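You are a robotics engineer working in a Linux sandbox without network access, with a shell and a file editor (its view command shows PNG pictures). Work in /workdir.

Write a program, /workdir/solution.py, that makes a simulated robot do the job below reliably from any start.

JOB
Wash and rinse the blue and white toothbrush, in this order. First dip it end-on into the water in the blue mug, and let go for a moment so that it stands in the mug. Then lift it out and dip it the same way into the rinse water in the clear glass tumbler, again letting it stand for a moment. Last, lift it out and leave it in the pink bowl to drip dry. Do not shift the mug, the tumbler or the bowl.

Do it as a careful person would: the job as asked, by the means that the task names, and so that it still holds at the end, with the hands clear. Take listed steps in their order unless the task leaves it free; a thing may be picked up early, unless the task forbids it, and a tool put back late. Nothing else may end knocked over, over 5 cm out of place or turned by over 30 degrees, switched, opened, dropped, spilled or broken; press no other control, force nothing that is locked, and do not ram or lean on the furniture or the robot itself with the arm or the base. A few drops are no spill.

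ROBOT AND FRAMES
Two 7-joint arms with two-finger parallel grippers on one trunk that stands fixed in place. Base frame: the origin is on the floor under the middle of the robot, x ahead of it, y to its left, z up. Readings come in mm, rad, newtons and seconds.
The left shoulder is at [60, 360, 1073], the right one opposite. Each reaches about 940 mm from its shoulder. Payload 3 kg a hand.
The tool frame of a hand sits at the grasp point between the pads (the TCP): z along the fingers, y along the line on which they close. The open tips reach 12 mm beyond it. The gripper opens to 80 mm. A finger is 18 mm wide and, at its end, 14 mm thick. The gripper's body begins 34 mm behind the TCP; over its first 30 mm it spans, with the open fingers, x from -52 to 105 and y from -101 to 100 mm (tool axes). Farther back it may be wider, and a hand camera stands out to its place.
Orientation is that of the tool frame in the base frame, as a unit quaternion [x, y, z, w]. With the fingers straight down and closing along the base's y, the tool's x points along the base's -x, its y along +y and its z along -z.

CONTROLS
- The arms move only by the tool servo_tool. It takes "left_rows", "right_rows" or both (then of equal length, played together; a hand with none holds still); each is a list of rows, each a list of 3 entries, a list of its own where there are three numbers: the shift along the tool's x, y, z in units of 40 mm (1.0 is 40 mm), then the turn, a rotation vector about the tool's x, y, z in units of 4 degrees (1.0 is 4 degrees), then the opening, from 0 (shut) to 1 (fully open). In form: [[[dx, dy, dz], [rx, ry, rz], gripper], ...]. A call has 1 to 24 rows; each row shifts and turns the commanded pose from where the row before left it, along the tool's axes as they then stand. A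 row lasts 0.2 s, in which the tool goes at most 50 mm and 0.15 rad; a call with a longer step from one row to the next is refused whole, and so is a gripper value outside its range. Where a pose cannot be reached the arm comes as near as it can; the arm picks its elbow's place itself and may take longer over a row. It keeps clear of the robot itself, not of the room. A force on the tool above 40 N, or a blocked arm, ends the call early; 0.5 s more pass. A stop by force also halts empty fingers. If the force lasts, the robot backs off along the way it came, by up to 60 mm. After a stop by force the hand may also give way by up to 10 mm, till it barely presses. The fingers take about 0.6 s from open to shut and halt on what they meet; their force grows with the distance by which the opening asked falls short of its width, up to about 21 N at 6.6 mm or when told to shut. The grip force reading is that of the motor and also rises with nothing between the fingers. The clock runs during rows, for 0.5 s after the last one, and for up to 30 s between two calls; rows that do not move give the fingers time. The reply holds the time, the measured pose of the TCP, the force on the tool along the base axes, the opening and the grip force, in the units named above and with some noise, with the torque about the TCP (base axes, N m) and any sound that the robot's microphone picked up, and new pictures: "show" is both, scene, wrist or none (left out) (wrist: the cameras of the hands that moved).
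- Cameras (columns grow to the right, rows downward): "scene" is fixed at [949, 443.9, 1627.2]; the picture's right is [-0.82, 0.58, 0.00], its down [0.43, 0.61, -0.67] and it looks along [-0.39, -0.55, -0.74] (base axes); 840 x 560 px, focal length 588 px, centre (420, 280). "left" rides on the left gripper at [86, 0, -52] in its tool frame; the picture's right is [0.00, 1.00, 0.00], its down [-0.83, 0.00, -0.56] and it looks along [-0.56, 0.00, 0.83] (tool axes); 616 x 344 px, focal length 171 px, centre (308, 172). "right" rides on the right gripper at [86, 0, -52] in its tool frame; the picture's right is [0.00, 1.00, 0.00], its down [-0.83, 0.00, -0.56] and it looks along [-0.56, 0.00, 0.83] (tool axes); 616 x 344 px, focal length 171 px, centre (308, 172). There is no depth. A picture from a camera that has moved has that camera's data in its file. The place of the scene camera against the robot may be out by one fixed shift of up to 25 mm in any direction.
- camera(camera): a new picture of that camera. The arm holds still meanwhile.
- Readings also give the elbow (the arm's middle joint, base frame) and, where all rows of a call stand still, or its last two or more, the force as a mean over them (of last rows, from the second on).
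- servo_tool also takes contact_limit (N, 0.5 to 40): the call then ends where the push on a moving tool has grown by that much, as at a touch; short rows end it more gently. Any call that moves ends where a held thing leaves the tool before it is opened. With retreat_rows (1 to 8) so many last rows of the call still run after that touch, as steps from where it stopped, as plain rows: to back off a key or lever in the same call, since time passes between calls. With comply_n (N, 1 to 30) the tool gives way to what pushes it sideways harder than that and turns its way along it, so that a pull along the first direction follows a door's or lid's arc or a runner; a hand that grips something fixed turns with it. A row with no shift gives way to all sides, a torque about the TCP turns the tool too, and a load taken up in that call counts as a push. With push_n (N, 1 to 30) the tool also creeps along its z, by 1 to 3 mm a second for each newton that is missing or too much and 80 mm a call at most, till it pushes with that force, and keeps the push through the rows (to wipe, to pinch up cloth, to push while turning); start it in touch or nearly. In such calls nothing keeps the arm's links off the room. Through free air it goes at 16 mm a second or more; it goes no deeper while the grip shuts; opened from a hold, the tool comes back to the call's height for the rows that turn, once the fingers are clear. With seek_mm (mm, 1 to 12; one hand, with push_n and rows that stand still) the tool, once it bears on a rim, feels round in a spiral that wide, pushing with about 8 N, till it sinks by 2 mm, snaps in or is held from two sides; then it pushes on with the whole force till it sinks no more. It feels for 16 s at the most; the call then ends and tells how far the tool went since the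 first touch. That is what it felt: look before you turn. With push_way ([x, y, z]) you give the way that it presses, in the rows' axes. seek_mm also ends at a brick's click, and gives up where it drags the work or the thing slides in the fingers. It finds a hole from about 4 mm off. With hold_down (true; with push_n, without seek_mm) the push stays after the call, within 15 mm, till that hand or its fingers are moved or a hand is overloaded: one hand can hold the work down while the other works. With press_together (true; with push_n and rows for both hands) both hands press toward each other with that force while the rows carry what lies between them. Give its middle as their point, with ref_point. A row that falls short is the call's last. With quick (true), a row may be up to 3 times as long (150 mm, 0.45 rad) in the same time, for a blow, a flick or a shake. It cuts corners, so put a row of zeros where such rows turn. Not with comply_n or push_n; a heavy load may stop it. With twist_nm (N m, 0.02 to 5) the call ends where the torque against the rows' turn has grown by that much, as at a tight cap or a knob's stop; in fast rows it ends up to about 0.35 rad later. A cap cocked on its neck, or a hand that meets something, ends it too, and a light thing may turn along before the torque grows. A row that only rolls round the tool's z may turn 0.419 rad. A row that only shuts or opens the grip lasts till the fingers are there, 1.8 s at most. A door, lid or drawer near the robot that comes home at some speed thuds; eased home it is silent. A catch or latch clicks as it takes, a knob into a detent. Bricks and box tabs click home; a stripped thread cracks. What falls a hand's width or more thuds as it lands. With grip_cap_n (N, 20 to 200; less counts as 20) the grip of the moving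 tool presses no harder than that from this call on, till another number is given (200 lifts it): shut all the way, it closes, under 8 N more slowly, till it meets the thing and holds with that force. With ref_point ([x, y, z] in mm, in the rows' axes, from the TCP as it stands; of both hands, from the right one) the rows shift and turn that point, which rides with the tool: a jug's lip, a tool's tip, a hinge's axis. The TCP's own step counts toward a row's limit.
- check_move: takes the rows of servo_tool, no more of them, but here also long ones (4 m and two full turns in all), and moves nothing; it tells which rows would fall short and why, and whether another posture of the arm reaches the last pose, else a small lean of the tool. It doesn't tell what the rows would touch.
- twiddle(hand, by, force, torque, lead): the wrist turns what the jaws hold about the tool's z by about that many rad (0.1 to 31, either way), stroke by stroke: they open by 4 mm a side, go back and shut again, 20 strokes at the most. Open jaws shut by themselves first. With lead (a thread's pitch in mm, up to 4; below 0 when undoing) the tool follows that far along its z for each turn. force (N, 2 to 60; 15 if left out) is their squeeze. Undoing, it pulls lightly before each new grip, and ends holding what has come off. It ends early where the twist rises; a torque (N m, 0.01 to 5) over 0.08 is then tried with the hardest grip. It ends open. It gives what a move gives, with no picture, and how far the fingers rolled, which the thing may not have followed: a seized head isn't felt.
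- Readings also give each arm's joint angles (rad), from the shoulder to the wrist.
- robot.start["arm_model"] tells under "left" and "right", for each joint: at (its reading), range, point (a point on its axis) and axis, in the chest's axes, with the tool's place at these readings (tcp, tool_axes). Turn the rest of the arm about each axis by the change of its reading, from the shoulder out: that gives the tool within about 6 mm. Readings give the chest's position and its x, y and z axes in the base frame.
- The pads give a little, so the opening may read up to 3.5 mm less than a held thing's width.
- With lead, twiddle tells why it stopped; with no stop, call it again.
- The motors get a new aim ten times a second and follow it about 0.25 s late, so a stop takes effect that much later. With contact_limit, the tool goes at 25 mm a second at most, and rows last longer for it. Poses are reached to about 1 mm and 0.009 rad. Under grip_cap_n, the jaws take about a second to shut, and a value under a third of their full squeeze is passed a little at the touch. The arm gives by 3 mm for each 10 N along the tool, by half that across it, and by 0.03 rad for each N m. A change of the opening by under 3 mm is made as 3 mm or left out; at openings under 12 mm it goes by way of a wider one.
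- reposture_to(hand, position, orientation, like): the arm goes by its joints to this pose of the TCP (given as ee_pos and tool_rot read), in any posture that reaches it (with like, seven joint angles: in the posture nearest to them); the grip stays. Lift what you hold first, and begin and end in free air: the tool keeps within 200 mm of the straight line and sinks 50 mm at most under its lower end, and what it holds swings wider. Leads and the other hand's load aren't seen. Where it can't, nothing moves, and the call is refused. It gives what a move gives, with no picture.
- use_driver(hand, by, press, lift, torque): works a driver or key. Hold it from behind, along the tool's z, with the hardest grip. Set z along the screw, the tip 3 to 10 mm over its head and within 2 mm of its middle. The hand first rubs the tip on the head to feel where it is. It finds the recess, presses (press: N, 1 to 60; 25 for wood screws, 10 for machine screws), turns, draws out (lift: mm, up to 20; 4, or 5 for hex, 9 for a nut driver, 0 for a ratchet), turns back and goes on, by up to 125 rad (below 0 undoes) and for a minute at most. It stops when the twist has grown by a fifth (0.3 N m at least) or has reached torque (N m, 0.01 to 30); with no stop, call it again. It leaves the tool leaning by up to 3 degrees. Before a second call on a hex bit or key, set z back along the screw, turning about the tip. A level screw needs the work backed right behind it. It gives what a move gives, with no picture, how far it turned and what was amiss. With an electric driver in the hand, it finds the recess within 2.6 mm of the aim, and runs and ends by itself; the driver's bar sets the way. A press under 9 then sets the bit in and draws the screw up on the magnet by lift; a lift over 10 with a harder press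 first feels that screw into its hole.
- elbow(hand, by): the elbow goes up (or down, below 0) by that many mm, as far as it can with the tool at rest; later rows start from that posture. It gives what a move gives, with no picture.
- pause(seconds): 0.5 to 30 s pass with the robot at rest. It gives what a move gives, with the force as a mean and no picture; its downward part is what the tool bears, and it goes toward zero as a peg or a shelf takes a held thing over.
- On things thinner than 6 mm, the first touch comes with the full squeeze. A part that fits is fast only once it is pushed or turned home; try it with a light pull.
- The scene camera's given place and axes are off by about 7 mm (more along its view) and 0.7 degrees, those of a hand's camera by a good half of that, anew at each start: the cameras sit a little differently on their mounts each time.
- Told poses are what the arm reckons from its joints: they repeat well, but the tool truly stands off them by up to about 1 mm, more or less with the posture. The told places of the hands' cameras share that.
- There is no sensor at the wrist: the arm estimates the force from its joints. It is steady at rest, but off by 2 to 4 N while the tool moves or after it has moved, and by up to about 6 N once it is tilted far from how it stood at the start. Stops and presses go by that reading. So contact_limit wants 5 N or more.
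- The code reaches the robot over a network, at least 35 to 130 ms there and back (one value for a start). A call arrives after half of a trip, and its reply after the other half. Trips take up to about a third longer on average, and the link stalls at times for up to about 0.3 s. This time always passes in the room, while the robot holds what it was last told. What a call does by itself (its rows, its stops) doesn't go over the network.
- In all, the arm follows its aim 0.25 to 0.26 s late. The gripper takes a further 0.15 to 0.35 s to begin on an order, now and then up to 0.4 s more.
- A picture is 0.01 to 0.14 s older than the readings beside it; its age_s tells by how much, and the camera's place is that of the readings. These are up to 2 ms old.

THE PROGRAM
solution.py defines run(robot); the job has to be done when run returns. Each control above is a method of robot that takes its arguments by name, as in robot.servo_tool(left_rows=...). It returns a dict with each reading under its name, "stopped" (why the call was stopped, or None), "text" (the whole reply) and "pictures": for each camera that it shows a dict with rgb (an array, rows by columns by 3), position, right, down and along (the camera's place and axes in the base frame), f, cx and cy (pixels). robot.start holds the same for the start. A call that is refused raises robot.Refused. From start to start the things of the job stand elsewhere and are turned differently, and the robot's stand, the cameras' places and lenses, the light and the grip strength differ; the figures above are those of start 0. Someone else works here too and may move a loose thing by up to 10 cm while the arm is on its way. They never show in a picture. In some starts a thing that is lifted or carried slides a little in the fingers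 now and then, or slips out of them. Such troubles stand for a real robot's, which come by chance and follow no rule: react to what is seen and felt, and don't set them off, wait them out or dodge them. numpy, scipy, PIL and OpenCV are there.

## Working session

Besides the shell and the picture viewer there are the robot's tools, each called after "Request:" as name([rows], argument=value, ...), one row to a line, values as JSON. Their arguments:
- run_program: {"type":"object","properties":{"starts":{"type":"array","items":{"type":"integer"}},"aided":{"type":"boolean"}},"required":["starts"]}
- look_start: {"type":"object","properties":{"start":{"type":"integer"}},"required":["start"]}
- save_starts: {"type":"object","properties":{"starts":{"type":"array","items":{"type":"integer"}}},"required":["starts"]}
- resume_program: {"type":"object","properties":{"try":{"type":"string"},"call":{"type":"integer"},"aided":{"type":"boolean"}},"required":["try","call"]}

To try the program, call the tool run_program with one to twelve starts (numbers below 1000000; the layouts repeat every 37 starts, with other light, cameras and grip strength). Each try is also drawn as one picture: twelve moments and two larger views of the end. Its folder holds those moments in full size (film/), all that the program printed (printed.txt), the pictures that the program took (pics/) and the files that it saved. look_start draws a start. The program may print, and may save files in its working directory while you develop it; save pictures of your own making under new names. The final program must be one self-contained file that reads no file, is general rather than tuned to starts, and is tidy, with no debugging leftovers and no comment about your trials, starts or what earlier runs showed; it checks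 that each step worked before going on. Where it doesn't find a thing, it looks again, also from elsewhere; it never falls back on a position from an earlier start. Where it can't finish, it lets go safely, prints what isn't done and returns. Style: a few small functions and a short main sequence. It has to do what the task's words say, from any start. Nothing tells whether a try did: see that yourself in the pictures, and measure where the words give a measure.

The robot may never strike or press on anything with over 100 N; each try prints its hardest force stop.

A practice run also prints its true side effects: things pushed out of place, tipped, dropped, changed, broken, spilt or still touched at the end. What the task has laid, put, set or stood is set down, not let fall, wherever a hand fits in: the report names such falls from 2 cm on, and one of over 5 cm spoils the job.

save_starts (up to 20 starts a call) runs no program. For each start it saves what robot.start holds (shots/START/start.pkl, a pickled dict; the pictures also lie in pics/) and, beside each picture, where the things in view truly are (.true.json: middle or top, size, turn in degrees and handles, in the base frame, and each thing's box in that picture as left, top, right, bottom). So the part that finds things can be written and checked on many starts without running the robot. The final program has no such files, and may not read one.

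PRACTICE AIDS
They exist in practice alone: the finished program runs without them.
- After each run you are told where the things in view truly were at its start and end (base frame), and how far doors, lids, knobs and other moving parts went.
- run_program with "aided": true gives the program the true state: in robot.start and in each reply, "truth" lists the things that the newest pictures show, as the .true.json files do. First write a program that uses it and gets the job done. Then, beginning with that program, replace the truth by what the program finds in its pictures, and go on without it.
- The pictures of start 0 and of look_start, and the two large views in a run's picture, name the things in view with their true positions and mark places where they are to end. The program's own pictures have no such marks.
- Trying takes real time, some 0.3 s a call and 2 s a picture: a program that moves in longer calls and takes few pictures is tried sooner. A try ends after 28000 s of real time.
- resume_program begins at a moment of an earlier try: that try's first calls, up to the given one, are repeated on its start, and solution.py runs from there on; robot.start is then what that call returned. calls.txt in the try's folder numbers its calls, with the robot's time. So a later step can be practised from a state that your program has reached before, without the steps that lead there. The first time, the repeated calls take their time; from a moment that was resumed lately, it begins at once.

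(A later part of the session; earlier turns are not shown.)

View /workdir/dev/ver037.jpg

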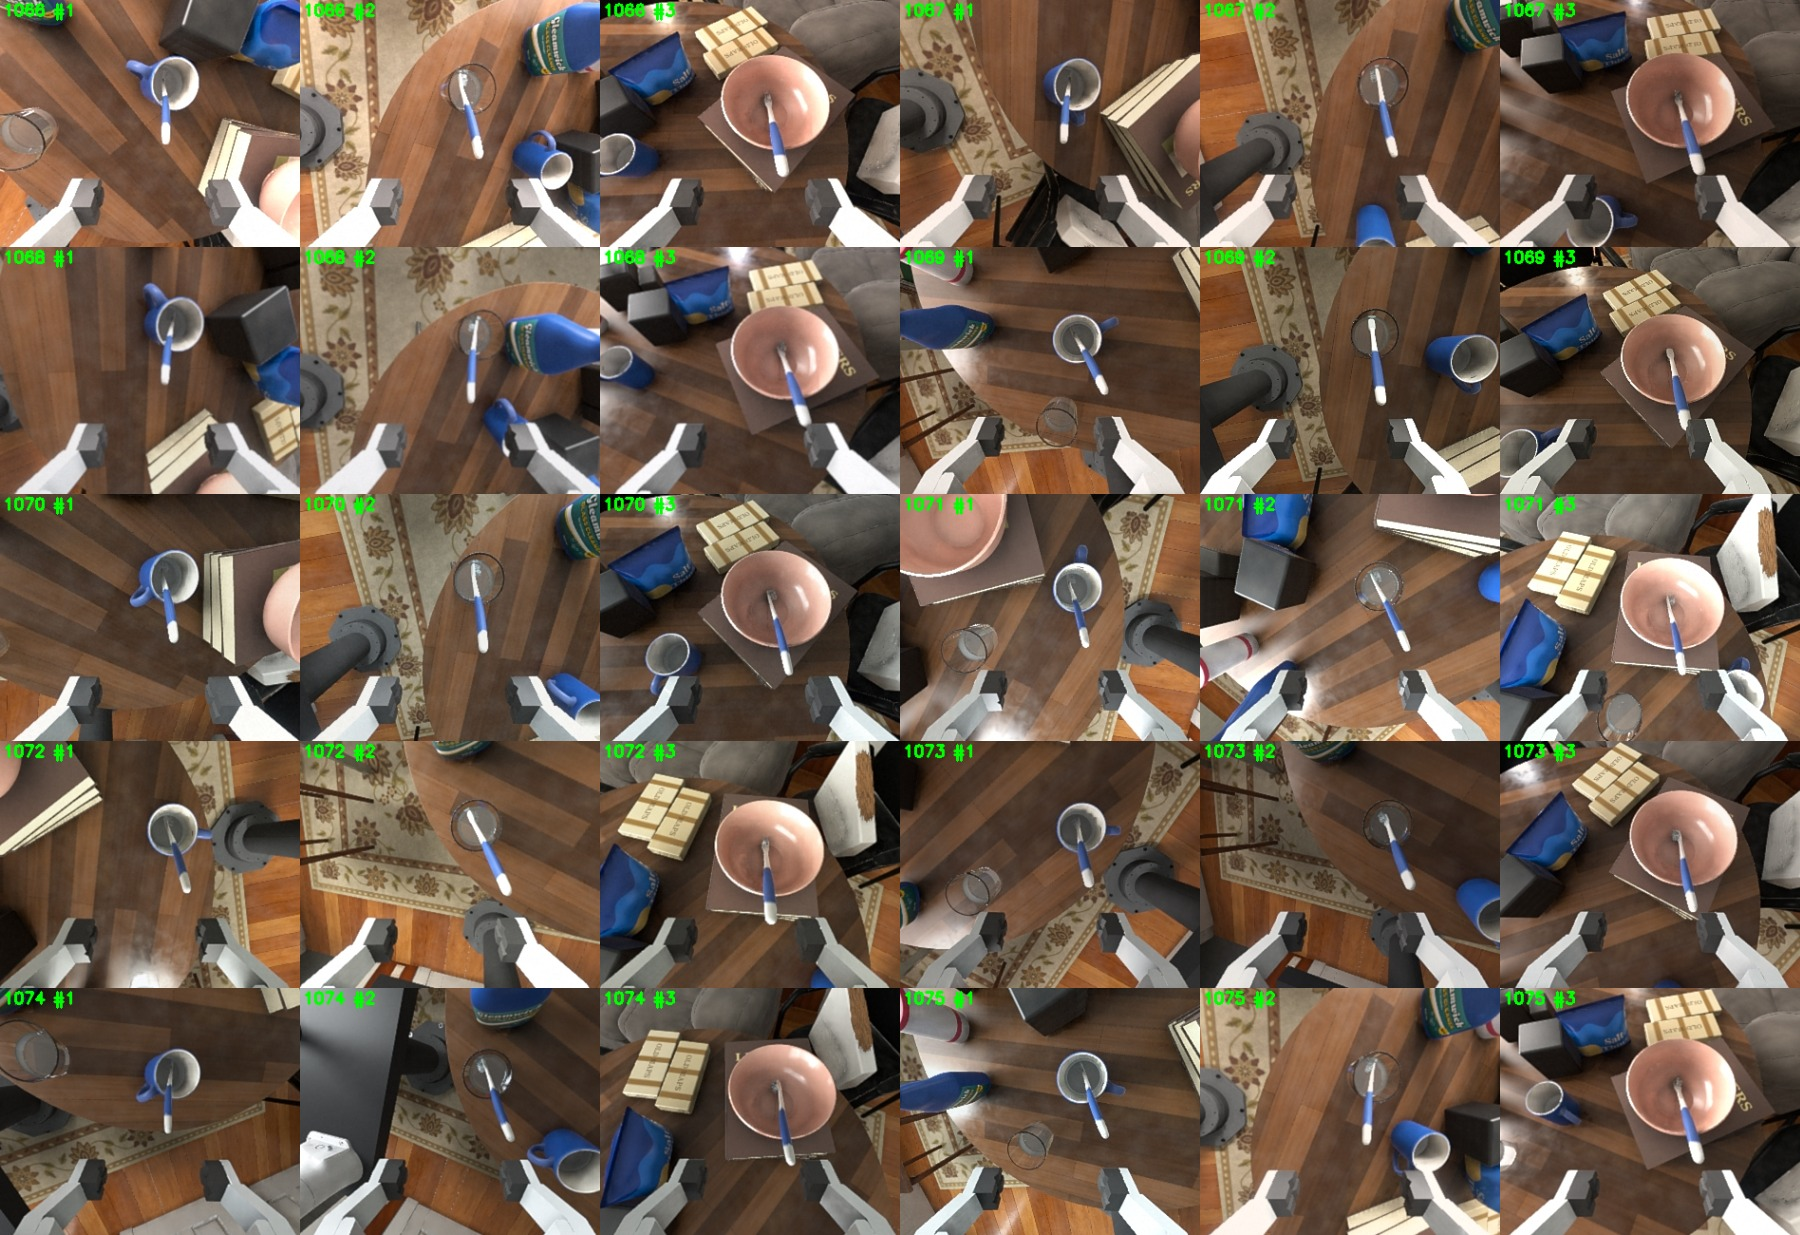

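View /workdir/dev/ver038.jpg

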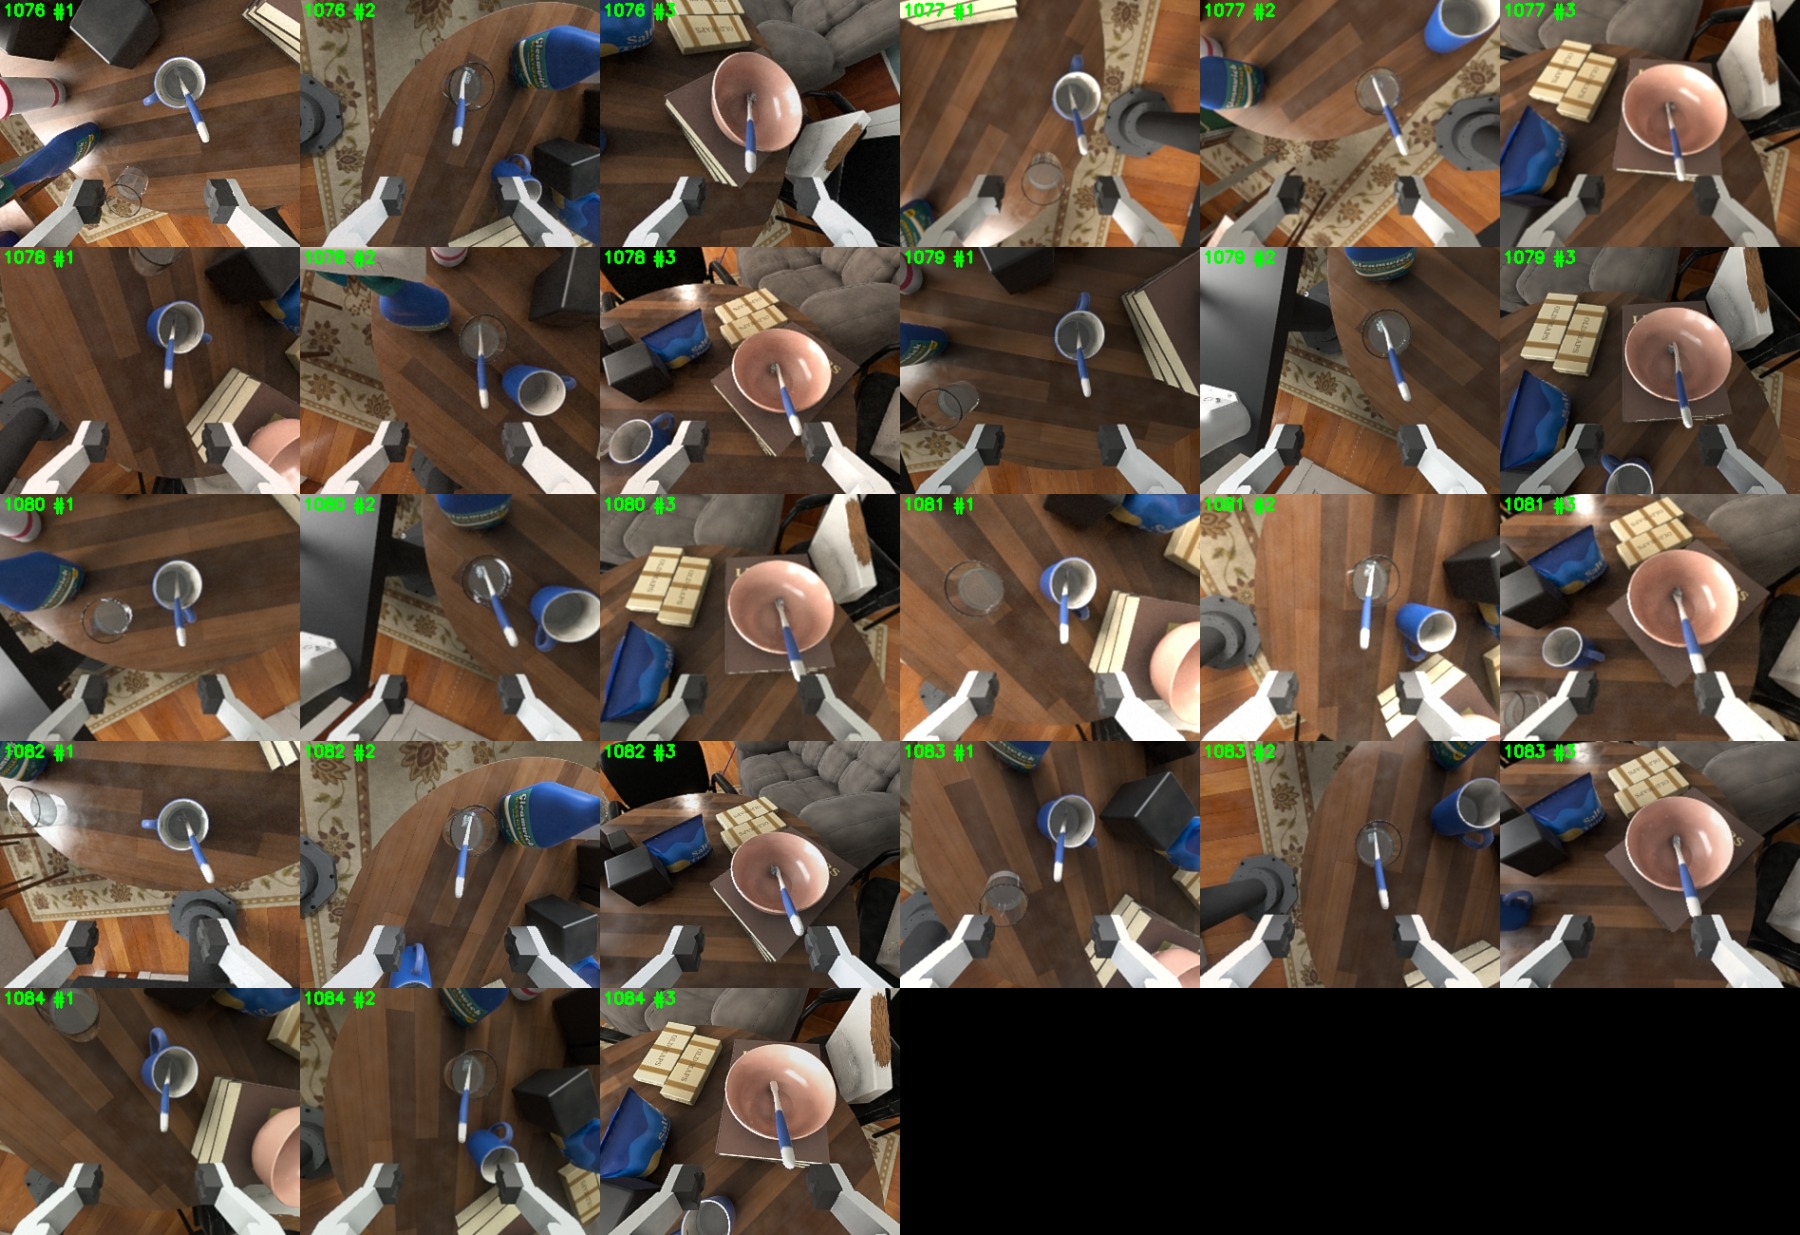

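View /workdir/dev/ver039.jpg

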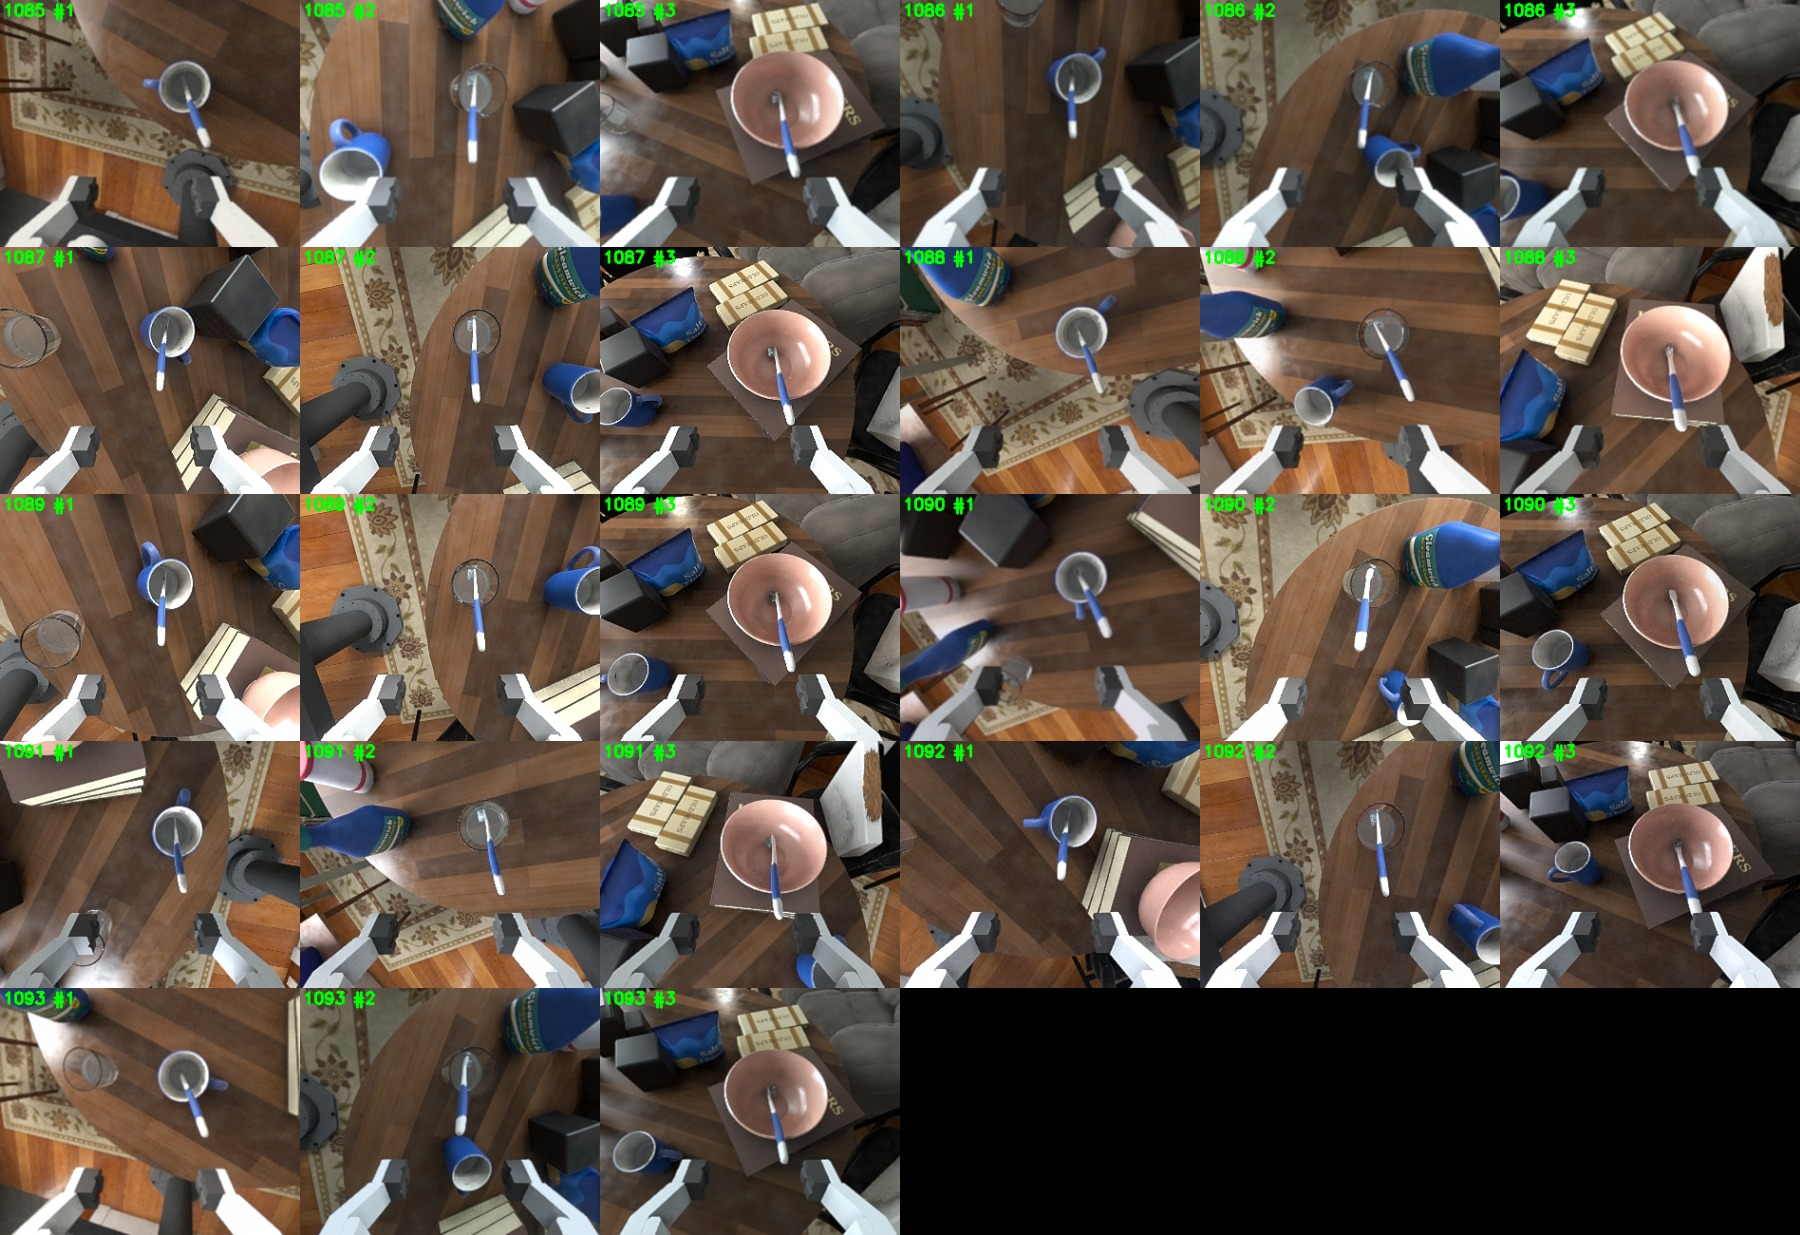

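View /workdir/dev/ver040.jpg

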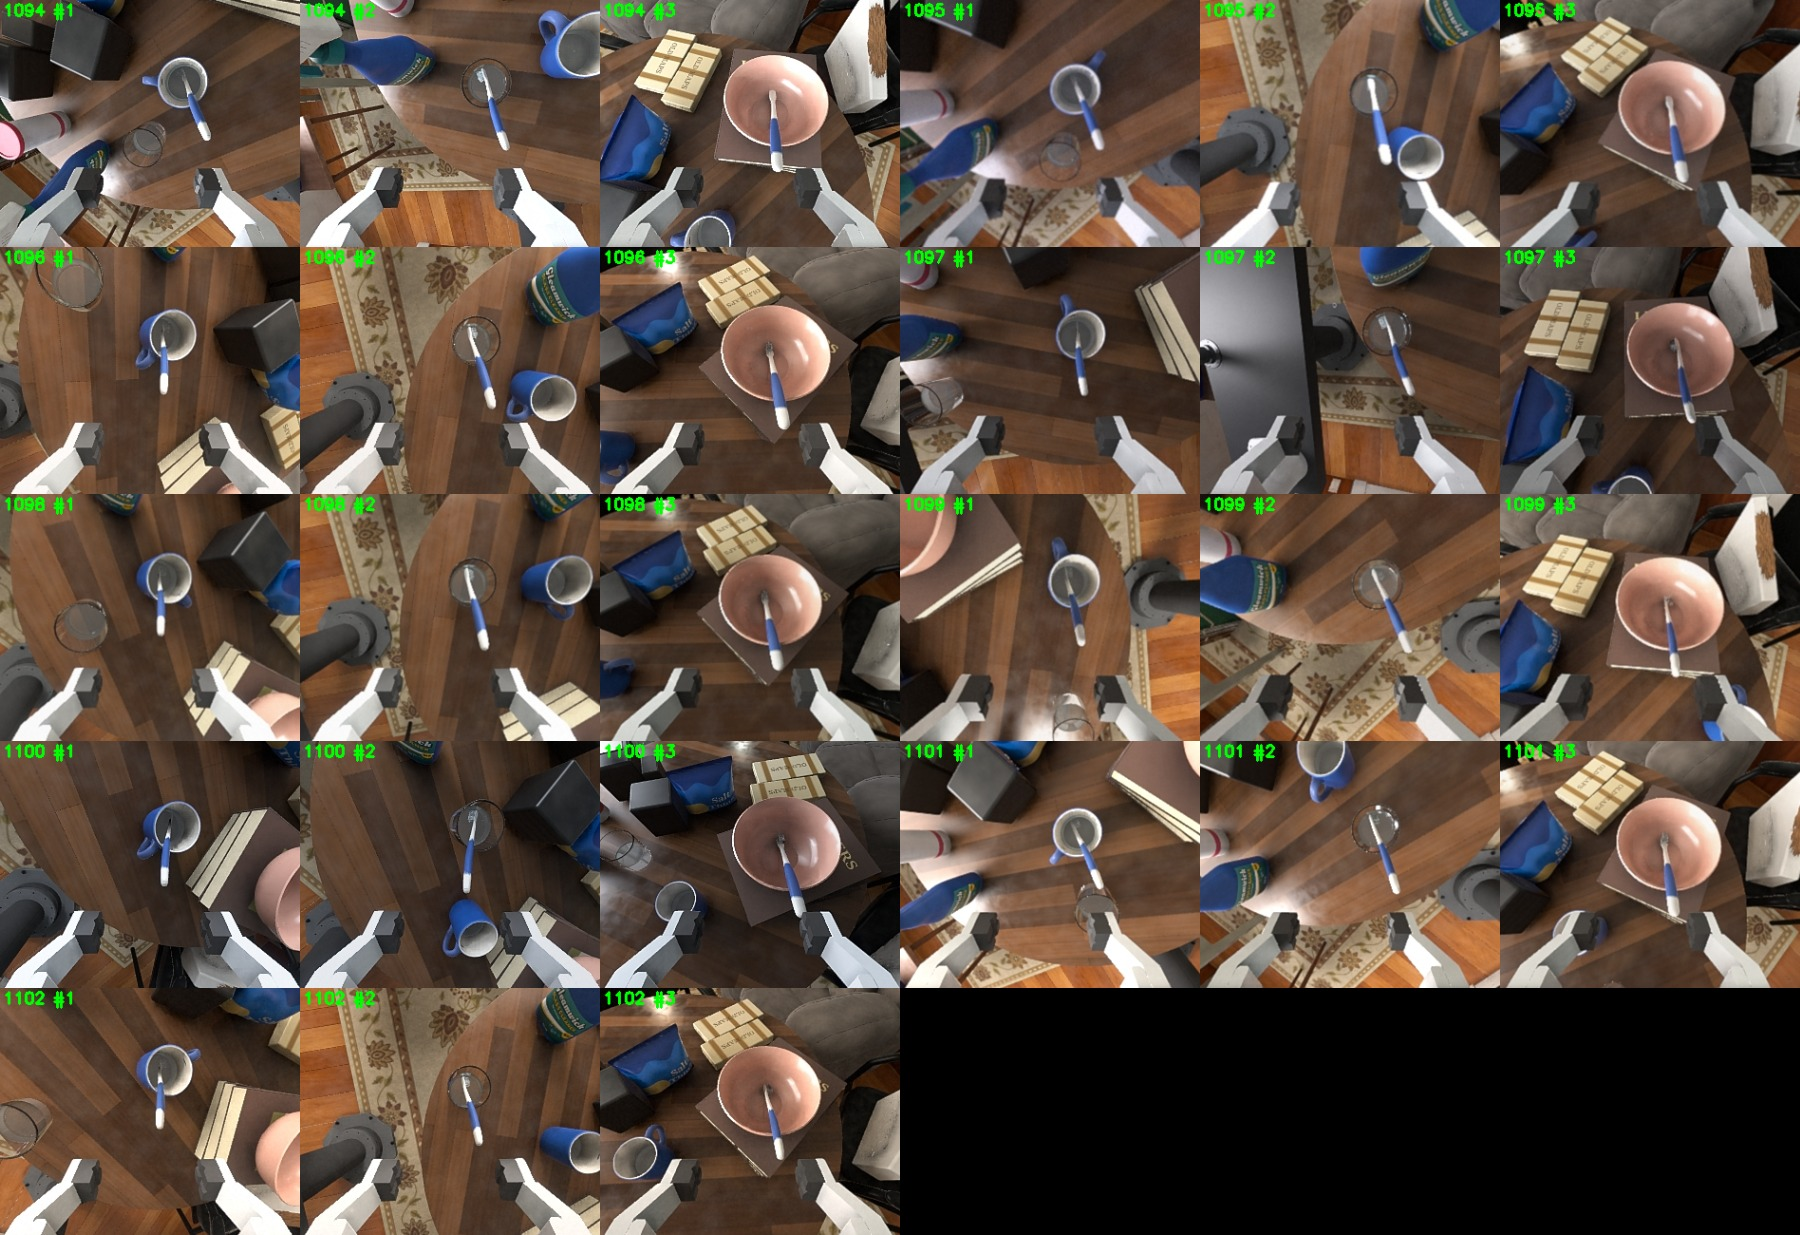

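```bash
cd /workdir; python -m py_compile solution.py && echo compiles; grep -nE "^(import|from) " solution.py; echo ---; grep -nEi "open\(|pickle|imread|imwrite|np\.load|np\.save|truth|debug|TODO|trial|start [0-9]" solution.py; echo ---; grep -n "print(" solution.py; echo ---; tail -50 solution.py; echo ---; cat runs/039_start1091/printed.txt
```

```text
compiles
7:from dataclasses import dataclass
8:from itertools import product, repeat
9:from typing import NamedTuple
11:import cv2
12:import numpy as np
13:from scipy import ndimage
14:from scipy.spatial.distance import cdist
15:from scipy.spatial.transform import Rotation
---
---
963:                print(f"On the way to the {vessels[0].name}: {trouble}.")
983:                print(f"On taking the hands away: {trouble}.")
991:        print(f"The brush stands in the {to_do.pop(0).name}.")
993:        print("Not done: taking the hands away.")
995:        print(f"Not done: putting the brush in the {vessel.name}.")
---
            self.lay_down(arm)
            self.glance()

    def stand_in(self, vessels):
        """Get the brush to stand in the first of these vessels, looking anew after a mishap; tells whether it does."""
        mishaps = 0
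        for _ in range(20):
            try:
                if self.brush and mishaps % 2:
                    self.glance()
                elif mishaps or not self.brush:
                    self.survey()
                if self.left_in is vessels[0] and vessels[0].contains(self.brush):
                    return True
                self.advance(vessels)
                mishaps = 0
            except (Trouble, self.robot.Refused) as trouble:
                print(f"On the way to the {vessels[0].name}: {trouble}.")
                mishaps += 1
                if mishaps > 5:
                    break
        return False

    def withdraw(self):
        """Lay down what is still held and take the hands away."""
        if self.holder():
            self.lay_down(self.holder())
        for arm in sorted(self.arms, key=lambda arm: -arm.pos[2]) if self.space else ():
            self.park(arm)

    def finish(self):
        """Withdraw, trying again where something is in the way; tells whether the hands are empty and clear."""
        for _ in range(3):
            try:
                self.withdraw()
                return True
            except (Trouble, self.robot.Refused) as trouble:
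                print(f"On taking the hands away: {trouble}.")
        return False


def run(robot):
    job = Job(robot)
    to_do = list(job.vessels)
    while to_do and job.stand_in(to_do):
        print(f"The brush stands in the {to_do.pop(0).name}.")
    if not job.finish():
        print("Not done: taking the hands away.")
    for vessel in to_do:
        print(f"Not done: putting the brush in the {vessel.name}.")
---
On the way to the mug: the fingers have missed the brush.
The brush stands in the mug.
The brush stands in the tumbler.
The brush stands in the pink bowl.
```

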